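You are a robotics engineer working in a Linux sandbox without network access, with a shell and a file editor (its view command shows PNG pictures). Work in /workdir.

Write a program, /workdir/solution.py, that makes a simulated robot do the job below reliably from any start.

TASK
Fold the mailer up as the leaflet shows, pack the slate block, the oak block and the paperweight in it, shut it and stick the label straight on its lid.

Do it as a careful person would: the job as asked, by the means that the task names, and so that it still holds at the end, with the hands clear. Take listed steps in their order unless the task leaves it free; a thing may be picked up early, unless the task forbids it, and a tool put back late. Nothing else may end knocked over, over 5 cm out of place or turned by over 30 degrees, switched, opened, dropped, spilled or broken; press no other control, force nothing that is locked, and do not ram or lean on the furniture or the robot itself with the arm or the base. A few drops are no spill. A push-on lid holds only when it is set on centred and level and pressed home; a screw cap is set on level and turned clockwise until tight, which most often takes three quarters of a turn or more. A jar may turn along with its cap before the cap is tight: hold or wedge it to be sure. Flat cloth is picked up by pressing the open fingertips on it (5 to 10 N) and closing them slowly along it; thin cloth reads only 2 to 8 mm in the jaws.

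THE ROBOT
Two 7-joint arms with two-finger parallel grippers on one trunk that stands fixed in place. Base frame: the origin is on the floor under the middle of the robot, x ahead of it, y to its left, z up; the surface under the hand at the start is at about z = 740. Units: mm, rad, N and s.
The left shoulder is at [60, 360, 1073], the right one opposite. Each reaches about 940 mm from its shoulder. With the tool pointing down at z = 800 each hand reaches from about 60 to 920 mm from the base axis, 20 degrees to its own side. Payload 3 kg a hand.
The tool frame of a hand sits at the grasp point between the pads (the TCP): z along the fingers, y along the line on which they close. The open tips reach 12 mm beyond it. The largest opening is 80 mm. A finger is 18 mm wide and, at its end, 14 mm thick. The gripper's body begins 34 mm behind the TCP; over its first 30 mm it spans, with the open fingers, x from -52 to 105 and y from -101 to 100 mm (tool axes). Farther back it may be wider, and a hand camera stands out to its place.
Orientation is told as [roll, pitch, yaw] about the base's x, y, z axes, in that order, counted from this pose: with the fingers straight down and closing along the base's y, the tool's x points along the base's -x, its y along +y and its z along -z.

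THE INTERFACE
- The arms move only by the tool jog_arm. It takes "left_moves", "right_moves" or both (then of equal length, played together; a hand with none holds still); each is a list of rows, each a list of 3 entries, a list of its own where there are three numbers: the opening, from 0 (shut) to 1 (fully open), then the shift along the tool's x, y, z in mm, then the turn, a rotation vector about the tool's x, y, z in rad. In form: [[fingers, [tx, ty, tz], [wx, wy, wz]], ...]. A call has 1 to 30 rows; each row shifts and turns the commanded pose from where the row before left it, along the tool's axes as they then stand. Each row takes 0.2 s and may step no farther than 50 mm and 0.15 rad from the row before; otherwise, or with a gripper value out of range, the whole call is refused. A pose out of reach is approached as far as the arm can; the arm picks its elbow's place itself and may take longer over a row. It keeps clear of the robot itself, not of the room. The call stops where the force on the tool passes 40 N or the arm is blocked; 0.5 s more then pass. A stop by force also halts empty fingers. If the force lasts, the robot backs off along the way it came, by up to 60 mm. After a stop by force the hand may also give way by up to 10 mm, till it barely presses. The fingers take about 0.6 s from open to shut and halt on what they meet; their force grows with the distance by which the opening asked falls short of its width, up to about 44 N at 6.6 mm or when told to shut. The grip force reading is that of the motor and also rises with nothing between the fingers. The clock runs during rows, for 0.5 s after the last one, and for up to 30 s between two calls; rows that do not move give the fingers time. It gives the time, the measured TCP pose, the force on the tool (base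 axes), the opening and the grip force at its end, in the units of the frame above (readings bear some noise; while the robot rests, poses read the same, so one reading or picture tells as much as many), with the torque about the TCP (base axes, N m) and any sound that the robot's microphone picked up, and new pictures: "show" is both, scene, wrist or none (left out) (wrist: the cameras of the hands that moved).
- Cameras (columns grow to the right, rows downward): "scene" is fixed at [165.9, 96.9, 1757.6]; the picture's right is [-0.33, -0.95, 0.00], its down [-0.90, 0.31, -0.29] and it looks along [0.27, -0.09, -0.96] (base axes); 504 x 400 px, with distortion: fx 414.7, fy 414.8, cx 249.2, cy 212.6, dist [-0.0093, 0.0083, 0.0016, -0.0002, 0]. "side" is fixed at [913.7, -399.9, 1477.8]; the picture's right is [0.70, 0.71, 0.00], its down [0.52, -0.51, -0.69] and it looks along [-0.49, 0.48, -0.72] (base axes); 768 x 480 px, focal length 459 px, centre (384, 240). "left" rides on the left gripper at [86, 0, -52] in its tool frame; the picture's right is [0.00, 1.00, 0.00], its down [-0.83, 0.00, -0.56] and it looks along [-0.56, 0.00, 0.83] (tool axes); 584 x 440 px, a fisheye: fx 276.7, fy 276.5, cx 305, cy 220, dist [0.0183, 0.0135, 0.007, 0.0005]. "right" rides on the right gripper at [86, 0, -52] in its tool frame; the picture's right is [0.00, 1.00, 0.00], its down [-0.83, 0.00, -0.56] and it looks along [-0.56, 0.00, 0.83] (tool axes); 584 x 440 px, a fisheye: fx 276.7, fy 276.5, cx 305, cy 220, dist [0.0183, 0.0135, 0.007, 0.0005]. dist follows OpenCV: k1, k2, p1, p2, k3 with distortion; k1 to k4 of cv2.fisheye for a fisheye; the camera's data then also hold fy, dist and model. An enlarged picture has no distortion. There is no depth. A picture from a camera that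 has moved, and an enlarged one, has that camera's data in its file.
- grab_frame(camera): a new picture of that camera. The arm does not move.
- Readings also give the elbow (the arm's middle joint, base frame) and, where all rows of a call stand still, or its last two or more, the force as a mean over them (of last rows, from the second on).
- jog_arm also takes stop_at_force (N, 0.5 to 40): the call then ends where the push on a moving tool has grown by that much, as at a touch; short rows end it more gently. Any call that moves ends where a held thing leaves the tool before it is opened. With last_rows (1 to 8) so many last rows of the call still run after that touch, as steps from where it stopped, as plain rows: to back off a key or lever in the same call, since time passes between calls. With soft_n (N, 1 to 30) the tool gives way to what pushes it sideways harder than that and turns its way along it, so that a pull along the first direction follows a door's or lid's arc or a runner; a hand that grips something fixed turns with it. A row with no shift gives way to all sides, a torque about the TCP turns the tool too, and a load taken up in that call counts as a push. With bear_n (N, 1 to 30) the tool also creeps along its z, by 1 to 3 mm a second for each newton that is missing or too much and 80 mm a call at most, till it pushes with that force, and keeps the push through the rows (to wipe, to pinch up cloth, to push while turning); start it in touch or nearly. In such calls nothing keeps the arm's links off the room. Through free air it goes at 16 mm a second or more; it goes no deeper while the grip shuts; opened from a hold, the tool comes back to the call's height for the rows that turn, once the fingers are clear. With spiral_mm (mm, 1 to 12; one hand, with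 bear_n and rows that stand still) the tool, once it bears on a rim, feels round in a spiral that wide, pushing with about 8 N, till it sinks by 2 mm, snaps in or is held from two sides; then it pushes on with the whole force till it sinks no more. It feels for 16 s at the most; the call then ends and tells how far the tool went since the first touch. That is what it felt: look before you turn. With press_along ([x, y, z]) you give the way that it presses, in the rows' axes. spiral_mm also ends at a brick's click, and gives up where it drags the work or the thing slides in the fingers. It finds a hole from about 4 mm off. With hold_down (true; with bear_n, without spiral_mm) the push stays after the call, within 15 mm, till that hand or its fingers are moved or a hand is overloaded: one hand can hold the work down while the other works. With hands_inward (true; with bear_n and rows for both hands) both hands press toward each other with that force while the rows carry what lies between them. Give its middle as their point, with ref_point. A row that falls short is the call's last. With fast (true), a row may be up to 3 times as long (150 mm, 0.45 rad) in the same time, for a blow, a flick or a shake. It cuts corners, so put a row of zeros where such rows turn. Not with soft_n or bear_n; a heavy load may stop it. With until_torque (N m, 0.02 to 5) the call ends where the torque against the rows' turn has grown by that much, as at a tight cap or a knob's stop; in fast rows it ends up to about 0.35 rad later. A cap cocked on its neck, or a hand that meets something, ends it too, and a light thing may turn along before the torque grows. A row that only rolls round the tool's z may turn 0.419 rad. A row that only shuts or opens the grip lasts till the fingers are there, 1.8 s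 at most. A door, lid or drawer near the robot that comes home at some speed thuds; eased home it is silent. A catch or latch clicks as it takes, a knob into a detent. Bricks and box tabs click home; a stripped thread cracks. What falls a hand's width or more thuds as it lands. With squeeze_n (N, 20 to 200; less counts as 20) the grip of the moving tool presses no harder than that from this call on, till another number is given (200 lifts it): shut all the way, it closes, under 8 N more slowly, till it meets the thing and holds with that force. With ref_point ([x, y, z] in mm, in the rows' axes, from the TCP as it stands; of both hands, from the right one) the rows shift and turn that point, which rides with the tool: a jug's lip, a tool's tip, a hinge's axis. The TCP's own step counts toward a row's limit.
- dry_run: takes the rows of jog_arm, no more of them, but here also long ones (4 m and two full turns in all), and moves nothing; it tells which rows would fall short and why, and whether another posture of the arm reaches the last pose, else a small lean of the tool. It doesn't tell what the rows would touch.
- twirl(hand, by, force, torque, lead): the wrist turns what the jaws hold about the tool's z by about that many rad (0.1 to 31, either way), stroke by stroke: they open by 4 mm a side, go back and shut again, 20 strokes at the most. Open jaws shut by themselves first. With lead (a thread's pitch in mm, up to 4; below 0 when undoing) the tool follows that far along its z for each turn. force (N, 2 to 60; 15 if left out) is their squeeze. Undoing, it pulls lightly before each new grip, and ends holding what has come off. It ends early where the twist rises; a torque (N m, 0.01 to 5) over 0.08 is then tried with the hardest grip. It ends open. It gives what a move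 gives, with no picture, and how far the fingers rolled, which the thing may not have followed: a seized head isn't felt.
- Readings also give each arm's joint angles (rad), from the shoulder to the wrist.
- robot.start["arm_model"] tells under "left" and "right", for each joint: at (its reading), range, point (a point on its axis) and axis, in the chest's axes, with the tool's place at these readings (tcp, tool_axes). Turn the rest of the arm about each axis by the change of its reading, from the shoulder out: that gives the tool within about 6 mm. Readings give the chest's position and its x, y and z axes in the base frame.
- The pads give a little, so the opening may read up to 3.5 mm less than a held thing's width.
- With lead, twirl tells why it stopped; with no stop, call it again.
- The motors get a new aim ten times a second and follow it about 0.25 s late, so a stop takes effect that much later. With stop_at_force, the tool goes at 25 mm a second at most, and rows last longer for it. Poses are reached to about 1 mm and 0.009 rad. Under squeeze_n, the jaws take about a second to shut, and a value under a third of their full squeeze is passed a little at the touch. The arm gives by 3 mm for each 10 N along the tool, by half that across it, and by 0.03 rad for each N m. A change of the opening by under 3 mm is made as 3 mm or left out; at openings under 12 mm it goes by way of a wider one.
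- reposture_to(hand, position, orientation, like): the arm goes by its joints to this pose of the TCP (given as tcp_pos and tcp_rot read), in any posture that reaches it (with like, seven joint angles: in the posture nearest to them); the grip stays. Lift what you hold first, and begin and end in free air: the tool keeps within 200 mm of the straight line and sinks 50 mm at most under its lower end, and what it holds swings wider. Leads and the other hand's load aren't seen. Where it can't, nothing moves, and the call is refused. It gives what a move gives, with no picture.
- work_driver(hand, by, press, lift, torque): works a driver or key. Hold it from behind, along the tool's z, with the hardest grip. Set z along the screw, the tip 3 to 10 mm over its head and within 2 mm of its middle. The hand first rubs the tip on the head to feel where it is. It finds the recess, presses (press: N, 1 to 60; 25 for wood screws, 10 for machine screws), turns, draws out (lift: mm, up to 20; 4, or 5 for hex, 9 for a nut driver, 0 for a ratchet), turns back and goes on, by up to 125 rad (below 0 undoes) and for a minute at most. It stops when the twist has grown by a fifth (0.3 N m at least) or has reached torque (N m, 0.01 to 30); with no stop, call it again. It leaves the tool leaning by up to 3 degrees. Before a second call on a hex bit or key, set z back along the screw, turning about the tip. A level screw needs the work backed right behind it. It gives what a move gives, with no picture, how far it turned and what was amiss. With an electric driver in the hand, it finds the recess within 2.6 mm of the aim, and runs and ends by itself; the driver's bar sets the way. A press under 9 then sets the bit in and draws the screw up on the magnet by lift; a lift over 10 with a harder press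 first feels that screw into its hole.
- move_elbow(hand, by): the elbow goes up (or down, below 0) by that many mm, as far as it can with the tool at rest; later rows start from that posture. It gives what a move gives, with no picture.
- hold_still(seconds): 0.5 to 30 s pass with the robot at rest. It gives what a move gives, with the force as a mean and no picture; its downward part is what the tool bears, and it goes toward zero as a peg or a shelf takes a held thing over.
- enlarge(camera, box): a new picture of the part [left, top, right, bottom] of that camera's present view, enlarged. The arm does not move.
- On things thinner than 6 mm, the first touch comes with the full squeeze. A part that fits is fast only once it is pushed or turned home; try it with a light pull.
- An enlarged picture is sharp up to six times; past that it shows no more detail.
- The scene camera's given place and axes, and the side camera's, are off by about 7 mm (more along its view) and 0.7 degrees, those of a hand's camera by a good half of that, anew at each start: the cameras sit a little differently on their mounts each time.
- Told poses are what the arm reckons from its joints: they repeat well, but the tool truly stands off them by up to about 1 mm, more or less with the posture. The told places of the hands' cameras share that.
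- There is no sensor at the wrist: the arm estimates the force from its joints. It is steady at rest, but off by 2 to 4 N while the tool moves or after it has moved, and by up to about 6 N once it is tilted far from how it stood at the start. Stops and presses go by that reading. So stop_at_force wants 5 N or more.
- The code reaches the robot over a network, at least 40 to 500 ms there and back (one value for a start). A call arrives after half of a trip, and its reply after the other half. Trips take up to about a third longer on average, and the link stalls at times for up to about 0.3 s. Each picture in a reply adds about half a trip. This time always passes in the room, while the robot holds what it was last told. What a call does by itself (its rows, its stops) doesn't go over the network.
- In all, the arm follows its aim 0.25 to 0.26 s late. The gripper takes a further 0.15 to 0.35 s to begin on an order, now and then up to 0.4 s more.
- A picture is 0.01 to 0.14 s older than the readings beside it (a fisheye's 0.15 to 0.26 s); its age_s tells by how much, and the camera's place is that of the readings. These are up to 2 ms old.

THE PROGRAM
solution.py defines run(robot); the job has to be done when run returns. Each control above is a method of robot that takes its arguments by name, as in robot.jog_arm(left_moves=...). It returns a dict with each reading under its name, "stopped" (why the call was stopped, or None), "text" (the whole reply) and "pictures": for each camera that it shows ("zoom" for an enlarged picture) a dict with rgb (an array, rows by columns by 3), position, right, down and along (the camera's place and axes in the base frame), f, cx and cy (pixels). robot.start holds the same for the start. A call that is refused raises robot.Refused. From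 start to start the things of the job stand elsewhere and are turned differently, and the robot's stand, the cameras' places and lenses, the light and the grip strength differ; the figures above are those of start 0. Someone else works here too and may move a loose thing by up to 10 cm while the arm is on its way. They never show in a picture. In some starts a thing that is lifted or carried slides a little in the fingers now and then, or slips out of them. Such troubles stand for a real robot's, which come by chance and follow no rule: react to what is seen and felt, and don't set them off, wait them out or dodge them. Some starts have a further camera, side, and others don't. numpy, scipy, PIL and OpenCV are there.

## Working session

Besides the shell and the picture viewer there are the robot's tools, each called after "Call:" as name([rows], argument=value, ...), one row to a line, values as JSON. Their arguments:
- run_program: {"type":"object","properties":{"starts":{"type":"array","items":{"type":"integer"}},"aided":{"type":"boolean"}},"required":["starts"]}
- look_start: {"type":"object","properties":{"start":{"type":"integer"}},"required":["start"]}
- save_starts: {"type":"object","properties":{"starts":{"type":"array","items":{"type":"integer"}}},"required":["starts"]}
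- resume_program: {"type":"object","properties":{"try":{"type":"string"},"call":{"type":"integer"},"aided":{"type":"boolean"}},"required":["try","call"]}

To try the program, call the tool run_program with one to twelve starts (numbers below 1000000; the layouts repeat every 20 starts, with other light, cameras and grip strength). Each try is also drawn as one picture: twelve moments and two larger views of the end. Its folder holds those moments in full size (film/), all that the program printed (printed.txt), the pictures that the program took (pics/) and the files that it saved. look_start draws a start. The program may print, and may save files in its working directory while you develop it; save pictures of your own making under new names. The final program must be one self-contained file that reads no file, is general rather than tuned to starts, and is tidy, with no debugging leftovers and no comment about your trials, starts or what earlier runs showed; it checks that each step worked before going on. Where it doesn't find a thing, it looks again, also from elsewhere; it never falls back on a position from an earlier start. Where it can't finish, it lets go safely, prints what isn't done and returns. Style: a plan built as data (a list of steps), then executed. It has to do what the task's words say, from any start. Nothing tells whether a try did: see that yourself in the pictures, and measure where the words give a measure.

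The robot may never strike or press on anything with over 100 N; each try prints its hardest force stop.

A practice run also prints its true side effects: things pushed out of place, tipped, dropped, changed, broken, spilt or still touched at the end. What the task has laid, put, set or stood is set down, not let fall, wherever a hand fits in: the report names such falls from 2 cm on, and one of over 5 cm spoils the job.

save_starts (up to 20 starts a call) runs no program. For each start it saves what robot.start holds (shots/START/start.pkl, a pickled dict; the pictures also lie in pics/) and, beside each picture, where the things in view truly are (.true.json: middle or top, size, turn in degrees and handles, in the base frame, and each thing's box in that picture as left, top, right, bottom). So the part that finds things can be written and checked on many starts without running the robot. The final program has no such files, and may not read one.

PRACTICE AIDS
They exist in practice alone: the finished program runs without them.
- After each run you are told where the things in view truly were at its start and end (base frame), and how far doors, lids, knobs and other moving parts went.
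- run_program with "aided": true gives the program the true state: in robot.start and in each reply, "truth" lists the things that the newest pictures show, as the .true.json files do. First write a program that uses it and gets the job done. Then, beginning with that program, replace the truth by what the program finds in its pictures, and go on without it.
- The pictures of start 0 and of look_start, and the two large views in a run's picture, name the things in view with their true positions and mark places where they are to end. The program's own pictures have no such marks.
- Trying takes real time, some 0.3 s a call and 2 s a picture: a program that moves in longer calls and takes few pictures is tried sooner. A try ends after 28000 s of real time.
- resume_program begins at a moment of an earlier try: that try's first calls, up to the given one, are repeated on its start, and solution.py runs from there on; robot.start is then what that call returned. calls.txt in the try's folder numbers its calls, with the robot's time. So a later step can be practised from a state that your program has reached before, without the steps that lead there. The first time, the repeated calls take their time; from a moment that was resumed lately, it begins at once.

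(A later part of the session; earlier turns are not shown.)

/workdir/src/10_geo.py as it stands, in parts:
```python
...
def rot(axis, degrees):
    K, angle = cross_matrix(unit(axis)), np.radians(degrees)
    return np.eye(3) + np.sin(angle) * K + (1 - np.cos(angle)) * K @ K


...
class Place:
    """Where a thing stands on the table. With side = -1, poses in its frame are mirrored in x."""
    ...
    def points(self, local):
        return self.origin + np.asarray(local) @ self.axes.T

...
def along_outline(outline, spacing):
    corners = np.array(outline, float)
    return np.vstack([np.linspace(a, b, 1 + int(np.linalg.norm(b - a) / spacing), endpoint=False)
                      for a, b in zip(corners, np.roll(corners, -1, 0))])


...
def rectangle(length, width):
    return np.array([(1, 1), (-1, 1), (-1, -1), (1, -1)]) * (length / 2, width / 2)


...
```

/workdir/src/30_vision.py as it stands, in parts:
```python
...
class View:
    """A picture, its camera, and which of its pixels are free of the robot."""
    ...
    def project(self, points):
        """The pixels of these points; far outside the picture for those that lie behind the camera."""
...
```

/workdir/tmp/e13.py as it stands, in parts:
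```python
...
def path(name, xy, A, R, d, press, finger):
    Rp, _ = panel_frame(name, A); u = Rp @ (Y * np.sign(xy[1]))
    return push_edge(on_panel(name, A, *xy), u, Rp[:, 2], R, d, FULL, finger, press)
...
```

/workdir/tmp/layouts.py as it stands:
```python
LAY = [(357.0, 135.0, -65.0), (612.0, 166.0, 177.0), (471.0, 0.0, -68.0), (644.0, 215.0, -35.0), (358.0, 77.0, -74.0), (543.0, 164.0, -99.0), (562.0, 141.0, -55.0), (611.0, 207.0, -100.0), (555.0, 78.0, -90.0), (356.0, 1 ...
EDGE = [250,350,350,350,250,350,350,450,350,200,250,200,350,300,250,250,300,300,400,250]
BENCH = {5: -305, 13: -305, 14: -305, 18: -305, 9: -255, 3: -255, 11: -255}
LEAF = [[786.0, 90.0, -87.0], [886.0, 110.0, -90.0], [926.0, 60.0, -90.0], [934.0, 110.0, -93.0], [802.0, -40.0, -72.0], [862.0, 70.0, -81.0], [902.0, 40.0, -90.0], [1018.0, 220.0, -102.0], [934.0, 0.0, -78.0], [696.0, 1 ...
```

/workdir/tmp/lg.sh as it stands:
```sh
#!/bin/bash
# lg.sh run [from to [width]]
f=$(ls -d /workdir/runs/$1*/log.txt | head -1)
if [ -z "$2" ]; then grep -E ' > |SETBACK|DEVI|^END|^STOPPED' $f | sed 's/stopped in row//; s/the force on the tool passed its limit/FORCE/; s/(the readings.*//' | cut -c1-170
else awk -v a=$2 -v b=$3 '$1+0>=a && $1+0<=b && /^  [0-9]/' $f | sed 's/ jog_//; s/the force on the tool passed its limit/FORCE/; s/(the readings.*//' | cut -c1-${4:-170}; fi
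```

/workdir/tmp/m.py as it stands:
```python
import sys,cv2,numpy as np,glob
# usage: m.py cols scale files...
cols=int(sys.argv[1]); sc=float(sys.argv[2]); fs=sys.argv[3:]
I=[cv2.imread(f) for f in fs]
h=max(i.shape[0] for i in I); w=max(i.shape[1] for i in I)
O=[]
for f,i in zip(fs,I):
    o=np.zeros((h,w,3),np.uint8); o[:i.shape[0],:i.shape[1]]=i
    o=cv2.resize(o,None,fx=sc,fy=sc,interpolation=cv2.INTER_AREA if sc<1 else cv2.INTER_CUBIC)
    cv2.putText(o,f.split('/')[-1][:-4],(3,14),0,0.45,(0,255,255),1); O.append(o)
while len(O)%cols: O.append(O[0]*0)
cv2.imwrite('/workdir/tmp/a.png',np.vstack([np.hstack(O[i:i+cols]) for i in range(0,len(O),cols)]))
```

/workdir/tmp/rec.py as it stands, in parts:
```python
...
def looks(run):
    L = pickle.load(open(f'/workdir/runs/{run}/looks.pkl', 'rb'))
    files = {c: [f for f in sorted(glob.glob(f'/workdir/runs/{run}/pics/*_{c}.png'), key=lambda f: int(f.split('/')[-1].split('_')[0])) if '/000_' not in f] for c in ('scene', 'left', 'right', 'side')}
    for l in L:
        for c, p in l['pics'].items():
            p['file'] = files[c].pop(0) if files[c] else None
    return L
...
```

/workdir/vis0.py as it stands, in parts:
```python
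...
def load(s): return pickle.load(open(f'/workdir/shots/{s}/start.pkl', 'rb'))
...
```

Call:
resume_program(try="090_start130", call=579, aided=true)

```text
start 130: the program ran to its end; ended at 1190 s after 41 calls; force stops 0; side effects: none; picture: runs/100_start130/film.png
truly, at the start (base frame, mm): mailer middle [387.0, 94.0, 741.0], turned -128.0 degrees; slate block middle [683.0, -136.0, 748.0], turned 97.0 degrees; mailer inside top [390.0, 92.0, 743.0], turned -128.0 degrees; oak block middle [537.0, -265.0, 748.0], turned 153.0 degrees; paperweight middle [552.0, -171.0, 749.0], turned 69.0 degrees; label middle [622.0, 342.0, 815.0], turned -64.0 degrees; mailer left inner wall middle [509.0, 252.0, 741.0], turned to -0.0 degrees (shut 90.0, open 0.0); mailer left wall top middle [487.0, 223.0, 741.0], turned to -0.0 degrees (shut 90.0, open 0.0); mailer left outer wall middle [464.0, 194.0, 741.0], turned to -0.0 degrees (shut 90.0, open 0.0); mailer left front ear middle [390.0, 234.0, 741.0], turned to -0.0 degrees (shut 90.0, open 0.0); label feeder middle [658.0, 359.0, 777.0], turned -64.0 degrees; mailer left back ear middle [522.0, 132.0, 741.0], turned to 0.0 degrees (shut 90.0, open 0.0); silver polish tin lid middle [555.0, -500.0, 879.0], turned -90.0 degrees; silver polish tin middle [555.0, -500.0, 870.0], turned -90.0 degrees; polishing cloth middle [385.0, -504.0, 861.0], its own corners [[286.0, -397.0, 861.0], [275.0, -591.0, 861.0], [472.0, -604.0, 862.0], [483.0, -410.0, 862.0]], 100% lying open; lamp plug middle [690.0, -460.0, 932.0], turned 0.0 degrees
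truly, at the end (base frame, mm): label middle [466.0, 54.0, 808.0], turned -88.0 degrees; polishing cloth middle [385.0, -504.0, 861.0], its own corners [[286.0, -397.0, 861.0], [275.0, -591.0, 861.0], [472.0, -604.0, 862.0], [483.0, -410.0, 862.0]], 100% lying open; mailer left wall top middle [458.0, 159.0, 808.0], turned to 93.8 degrees (shut 90.0, open 0.0); silver polish tin lid middle [555.0, -500.0, 879.0], turned -90.0 degrees; silver polish tin middle [555.0, -500.0, 870.0], turned -90.0 degrees; mailer left outer wall middle [458.0, 162.0, 775.0], turned to 89.6 degrees (shut 90.0, open 0.0); mailer left lid wing middle [460.0, 151.0, 782.0], turned to 89.0 degrees (shut 90.0, open 0.0); mailer left inner wall middle [458.0, 155.0, 775.0], turned to 85.7 degrees (shut 90.0, open 0.0); lamp plug middle [690.0, -460.0, 932.0], turned 0.0 degrees; mailer lid middle [462.0, 69.0, 806.0], turned to 91.4 degrees (shut 90.0, open 0.0); label feeder middle [658.0, 359.0, 777.0], turned -64.0 degrees; mailer right wall top middle [465.0, -21.0, 808.0], turned to 93.4 degrees (shut 90.0, open 0.0); mailer front wall middle [410.0, 67.0, 775.0], turned to 89.3 degrees (shut 90.0, open 0.0); mailer back wall middle [512.0, 70.0, 775.0], turned to 91.0 degrees (shut 90.0, open 0.0); mailer right outer wall middle [465.0, -25.0, 775.0], turned to 89.6 degrees (shut 90.0, open 0.0); mailer right inner wall middle [464.0, -18.0, 775.0], turned to 86.9 degrees (shut 90.0, open 0.0)
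truly, parts that move: mailer left inner wall turns from 90 (shut) to 0 (open) degrees: -0 at the start, -0 to 85.7 on the way, 85.7 at the end; mailer left wall top turns from 90 (shut) to 0 (open) degrees: -0 at the start, -0 to 93.8 on the way, 93.8 at the end; mailer left outer wall turns from 90 (shut) to 0 (open) degrees: -0 at the start, -0 to 89.6 on the way, 89.6 at the end; mailer left front ear turns from 90 (shut) to 0 (open) degrees: -0 at the start, -0 to -0 on the way, -0 at the end; mailer left back ear turns from 90 (shut) to 0 (open) degrees: 0 at the start, 0 to 0 on the way, 0 at the end; mailer left lid wing turns from 90 (shut) to 0 (open) degrees: 89 at the start, 89 to 89 on the way, 89 at the end; mailer lid turns from 90 (shut) to 0 (open) degrees: 91.3 at the start, 91.3 to 91.4 on the way, 91.4 at the end; mailer right wall top turns from 90 (shut) to 0 (open) degrees: 93.5 at the start, 93.4 to 93.5 on the way, 93.4 at the end
579 t=1118 (462,68,-88) [F=89 B=89 L=91 K=90 rI=90 rLw=88 lI=90 lLw=88] > lay the label on  1,r,l,0,0,25 m=14 (120r 4s)
   label_end 2 -15.349369382535203 true -11.7 tilt 50
label at [15.2  4.5 68. ] 0.0
```

```bash
cd /workdir; ls runs/100*/pics/*.png | tr '\n' ' '; tmp/lg.sh 100_start130 590 610 200 | sed 's/\[[A-Za-z=0-9 ]*\] m/m/'; python3 tmp/m.py 2 1.3 $(ls runs/100*/pics/*_right.png | sed -n 2p) $(ls runs/100*/pics/*_right.png | tail -1)
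```

```text
runs/100_start130/pics/637_right.png runs/100_start130/pics/641_left.png runs/100_start130/pics/648_left.png runs/100_start130/pics/654_right.png runs/100_start130/pics/677_scene.png runs/100_start130/pics/678_left.png runs/100_start130/pics/679_right.png   591 13R repo t=1146 l[0,0,-1]w0 r[-2,2,1]w80
  592 13R t=1148 l[0,0,-1]w0@[14.9,9.8,149.6] r[-2,2,0]w80
  593 14R repo t=1150 l[-1,0,0]w0 r[-3,2,1]w80
  594 14R repo t=1152 l[-1,0,0]w0 r[1,2,0]w80
  595 14R t=1154 l[-1,0,0]w0 r[-2,3,0]w16@[51.3,104.0,246.5]
  597 15C t=1155 m[461, 69, 741],-88,0 l[0,0,0]w0@[16.3,-0.1,138.2] r[-2,2,0]w16
  598 15C t=1158 m[461, 69, 741],-88,0 l[-1,1,-2]w0@[15.5,-16.2,95.9] r[-2,3,0]w16
  599 16M t=1159 m[461, 69, 741],-88,0 l[0,1,-2]w0@[15.7,-18.3,88.6] r[-2,3,0]w16
  600 17M t=1161 m[461, 69, 741],-88,0 l[0,1,-1]w0 r[-2,3,-1]w16@[31.5,59.6,112.2]
  601 18M t=1163 m[461, 69, 741],-88,0 l[0,1,-1]w0 r[-1,3,1]w16@[19.7,33.6,91.0]
  602 19T t=1164 m[461, 69, 741],-88,0 l[0,1,-1]w0 r[-1,3,0]w16@[19.8,33.6,85.1]
  603 20P t=1165 m[461, 69, 741],-88,0 l[-1,1,-1]w0 r[2,2,-9]w16@[19.7,33.8,84.7]
  604 20P t=1166 m[461, 69, 741],-88,0 l[-1,1,-1]w0 r[1,3,-7]w16@[19.7,33.7,84.6]
  605 22M t=1168 m[461, 69, 741],-88,0 l[0,1,-1]w16@[15.4,-12.5,94.5] r[1,3,-7]w16
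  606 23M t=1172 m[461, 69, 741],-88,0 l[-1,1,0]w16@[15.7,-48.5,94.7] r[1,3,-7]w16
  607 24M t=1174 m[461, 69, 741],-88,0 l[1,1,0]w16@[14.5,-116.4,158.0] r[1,3,-7]w16
  608 25M t=1175 m[461, 69, 741],-88,0 l[1,1,0]w16 r[-1,3,-1]w16@[20.1,34.1,98.0]
  609 26M t=1177 m[461, 69, 741],-88,0 l[1,1,0]w16 r[-1,4,0]w16@[56.9,110.6,169.2]
  610 29R t=1178 m[461, 69, 741],-88,0 l[-1,0,0]w16@[14.3,-116.0,301.2] r[-1,5,0]w16
```

View /workdir/tmp/a.png

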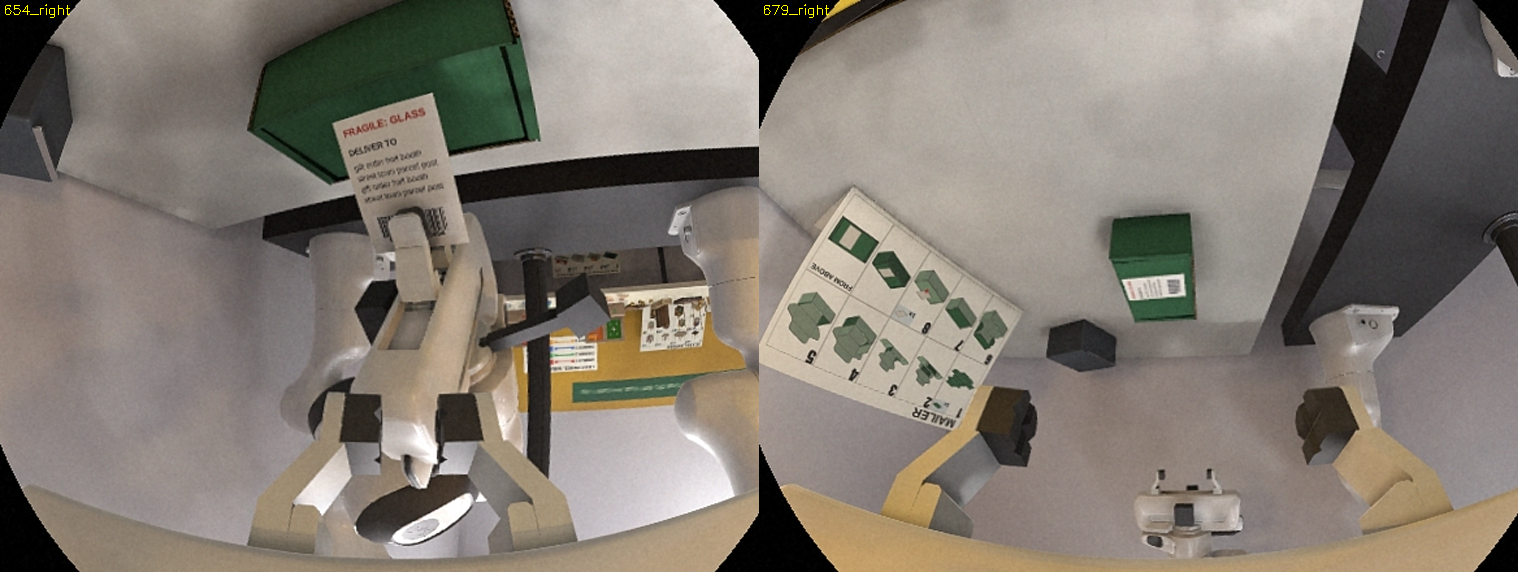

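```bash
cd /workdir; cat tmp/vb.py | head -60; cat tmp/v5.py
```

```text
"""bench for runs made with dev4"""
exec(open('/workdir/tmp/vt.py').read())
src=open('/workdir/tmp/dev4.py').read(); exec(src[src.index('def plain'):src.index('_views, _interpret')])
def pl(p): return f'({p.x:.0f},{p.y:.0f},{wrapped(p.yaw):.0f})' if p else None
RUNS4=[r.split('/')[-2] for r in sorted(glob.glob('/workdir/runs/*/looks.pkl')) if r.split('/')[-2][:3]>='085' and r.split('/')[-2][:3] not in ('086','087')]
def views_of(L,i):
    out=[]; j=i
    while len(out)<L[i].get('count',1):
        out+=mkviews(L[j],L[i]['errors'] if j<i and j>3 else next(l['errors'] for l in L[max(j,4):]+L[-1:]) if j<=3 else L[j]['errors']); j-=1
    return out
"""replays the looks of runs: python3 tmp/v5.py part parts [prefix]"""
exec(open('/workdir/tmp/vb.py').read())
part,parts=map(int,sys.argv[1:3])
for r in [r for r in RUNS4 if r.startswith(tuple(sys.argv[3:]) or '')][part::parts]:
    L=rec.looks(r); out=[]; n=0
    for i,l in enumerate(L):
        if 'likely' not in l or not all(p['file'] for p in l['pics'].values()): continue
        a,b=unplain(l['likely']),unplain(l['other']); n+=1
        try: w=interpret(views_of(L,i),a,b,True)
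        except Setback as e: out.append(f'{i}:{e}'); continue
        if 'mailer' not in l['things']: continue
        M=tplace(l,'mailer')
        if M.distance(w.mailer)>3.5 or abs(M.turn_to(w.mailer))>2: out.append(f'{i}:mailer{pl(w.mailer)}{pl(M)}')
        if a.feeder is NOWHERE and 'label' in l['things'] and (w.feeder.distance(tplace(l,'label'))>6 or abs(w.feeder.turn_to(tplace(l,'label')))>4): out.append(f'{i}:feeder{pl(w.feeder)}{pl(tplace(l,"label"))}')
        for name in BLOCKS:
            if name not in l['things']: continue
            T=tplace(l,name); inside=(abs(M.local(T.origin)[:2])<(90,50)).all()
            if name in w.blocks and (w.blocks[name].distance(T)>7 or abs(w.blocks[name].turn_to(T,180))>8) or name not in w.blocks and not inside: out.append(f'{i}:{name[0]}{pl(w.blocks.get(name))}{pl(T)}')
    print(r,n,' '.join(out),flush=True)
```

```bash
cd /workdir; cat tmp/vt.py | head -30; cat > tmp/v6.py <<'E'
exec(open('/workdir/tmp/vb.py').read())
r=sys.argv[1]; d=glob.glob(f'/workdir/runs/{r}*')[0]
L=pickle.load(open(d+'/looks.pkl','rb'))
fs=sorted(glob.glob(d+'/pics/*.png'),key=lambda f:int(os.path.basename(f).split('_')[0])); n=sum(len(x['pics']) for x in L); fs=fs[-n:]; k=0
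start=pickle.load(open('/workdir/shots/0/start.pkl','rb'))
for l in L:
    for c,p in l['pics'].items():
        f=fs[k]; k+=1
        if l['step']!='15C': continue
        p['rgb']=cv2.imread(f)[...,::-1]; print(f,l['errors'][c].round(2))
        ims=[]
        for err in (l['errors'][c],np.zeros(6)):
            v=View(c,p,np.zeros((0,4)),16,err); S=3
            im=cv2.resize(np.ascontiguousarray(p['rgb'][...,::-1]),None,fx=S,fy=S,interpolation=cv2.INTER_CUBIC)
            def dots(P,col):
                for u in v.project(P): cv2.circle(im,tuple(int(round(x)) for x in (u+.5)*S-.5),2,col,-1)
            M=Place(*l['things']['mailer']['centre'][:2],l['things']['mailer']['yaw']); F=Place(*l['frame'])
            dots(M.points(np.c_[along_outline(rectangle(186,103),8),np.full(len(along_outline(rectangle(186,103),8)),68)]),(0,0,255))
            t=l['things']['label']; A=F.axes@rot(X,-t['tilt']); o=along_outline(rectangle(60,85),5)
            dots(t['centre']+np.c_[o,0*o[:,0]]@A.T,(255,0,0))
            ims.append(im[:750,400:1400])
        cv2.imwrite('/workdir/tmp/a.png',np.hstack(ims))
E
python3 tmp/v6.py 100_start130
```

```text
"""vision test bench"""
import sys, glob, time, os; sys.path.insert(0,'/workdir'); sys.path.insert(0,'/workdir/tmp'); import vis0, rec
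exec(''.join(open(f).read() for f in sorted(glob.glob('/workdir/src/[1-6]*.py')))); exec(open('/workdir/tmp/layouts.py').read()); exec(open('/workdir/tmp/model.py').read())
import pickle; cv2.setNumThreads(1)
np.set_printoptions(precision=1, suppress=True, linewidth=220)
src=open('/workdir/tmp/dev3.py').read(); exec(src[src.index('SHORT ='):src.index('LOG = open')])
S0=vis0.load(0); LINKS={h:Linkage(S0,h) for h in HANDS}
def mkviews(l,errors,cams=CAMERAS):
    balls={h:LINKS[h].balls(l['joints'][h][None])[0] for h in HANDS}
    return [View(c,rec.picture(p),np.vstack([balls[h] for h in HANDS if h!=c]),l['widths'].get(c,80),errors[c]) for c,p in l['pics'].items() if c in cams and p['file']]
def tplace(l,n): t=l['things'][n]; return Place(*t['centre'][:2],t['yaw'])
def overlay(v,items,scale=1):
    im=cv2.resize(np.uint8(np.clip(v.rgb*(.6+.4*v.free[...,None])*1.2,0,255)),None,fx=scale,fy=scale,interpolation=cv2.INTER_CUBIC)
    for sh,st in items:
        m,px,f=sh.draw(v,sh.points(st))
        for fc in sh.faces:
            if f[fc[0]]: cv2.polylines(im,[np.int32(8*((px[fc]+.5)*scale-.5))],True,(255,60,60),1,cv2.LINE_AA,3)
    return im
def crop(v,items,centre,mm,size=300):
    sc=size/(mm/v.pixel_size(centre)); im=overlay(v,items,sc); c=(v.project(centre)+.5)*sc
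    return cv2.getRectSubPix(im,(size,size),tuple(map(float,c)))
def montage(tiles,cols,name='a'):
    h=max(t.shape[0] for t in tiles); w=max(t.shape[1] for t in tiles); T=[cv2.copyMakeBorder(t,0,h-t.shape[0],0,w-t.shape[1],0) for t in tiles]
    while len(T)%cols: T.append(T[0]*0)
    cv2.imwrite(f'/workdir/tmp/{name}.png',np.vstack([np.hstack(T[i:i+cols]) for i in range(0,len(T),cols)])[...,::-1])
RUNS=[r.split('/')[-2] for r in sorted(glob.glob('/workdir/runs/*/looks.pkl')) if r.split('/')[-2][:3] in ('072','080','084')]
/workdir/runs/100_start130/pics/654_right.png [-2.8  2.7  1.9  0.2 -0.  -0.3]
```

View /workdir/tmp/a.png

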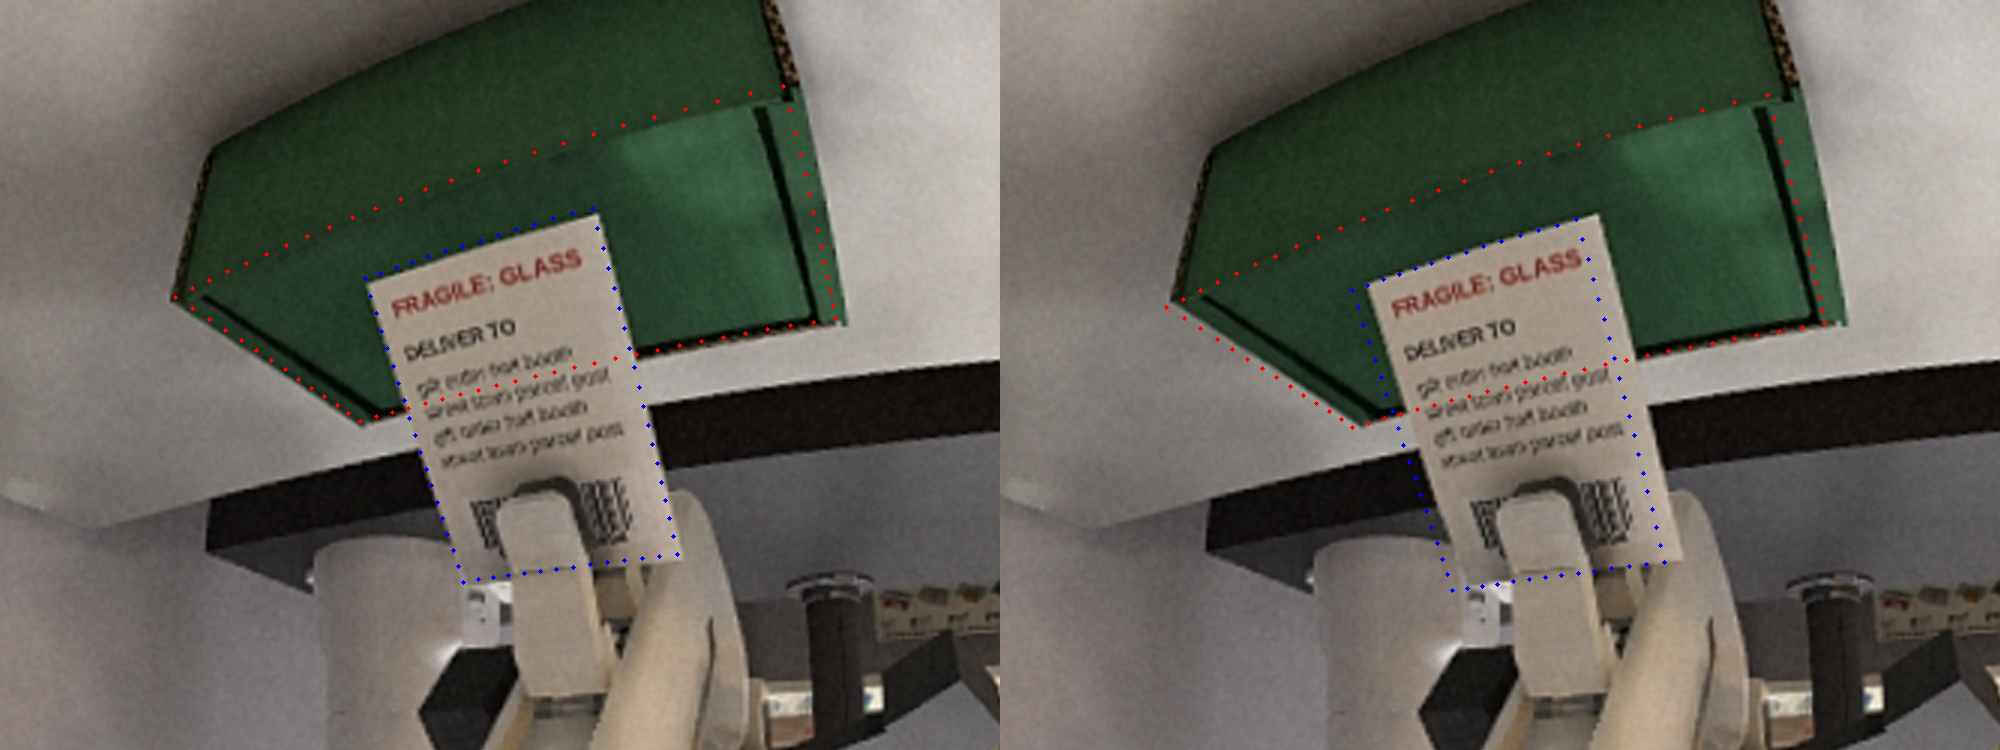

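```bash
cd /workdir; ls; wc -l src/*; cat dev.sh final.sh fakeall.sh; ls runs 2>/dev/null | tail -5; ls | head -50
```

```text
__pycache__
aid.sh
chk.py
dev.sh
exp.sh
fake.py
fakeall.sh
final.sh
kin.py
lib.py
log.txt
old
pics
runs
shots
solution.py
src
start0
tmp
vis0.py
   285 src/10_geo.py
   152 src/15_model.py
   148 src/20_steps.py
    71 src/25_arms.py
   262 src/30_vision.py
   272 src/35_eyes.py
   364 src/40_folds.py
   142 src/45_pack.py
   285 src/50_plan.py
   157 src/60_job.py
  2138 total
#!/bin/bash
cd /workdir; cat src/[1-6]*.py tmp/dev4.py tmp/model.py "$@" > solution.py
#!/bin/bash
cd /workdir; cat src/[1-6]*.py > solution.py
#!/bin/bash
cd /workdir; export OMP_NUM_THREADS=1 OPENBLAS_NUM_THREADS=1
for n in ${@:-$(seq 0 19)}; do echo $n; done | xargs -P 2 -I{} sh -c 'python3 tmp/fake3.py {} > tmp/fake_{}.out 2>&1'
096_start124
097_start124
098_start130
099_start130
100_start130
__pycache__
aid.sh
chk.py
dev.sh
exp.sh
fake.py
fakeall.sh
final.sh
kin.py
lib.py
log.txt
old
pics
runs
shots
solution.py
src
start0
tmp
vis0.py
```

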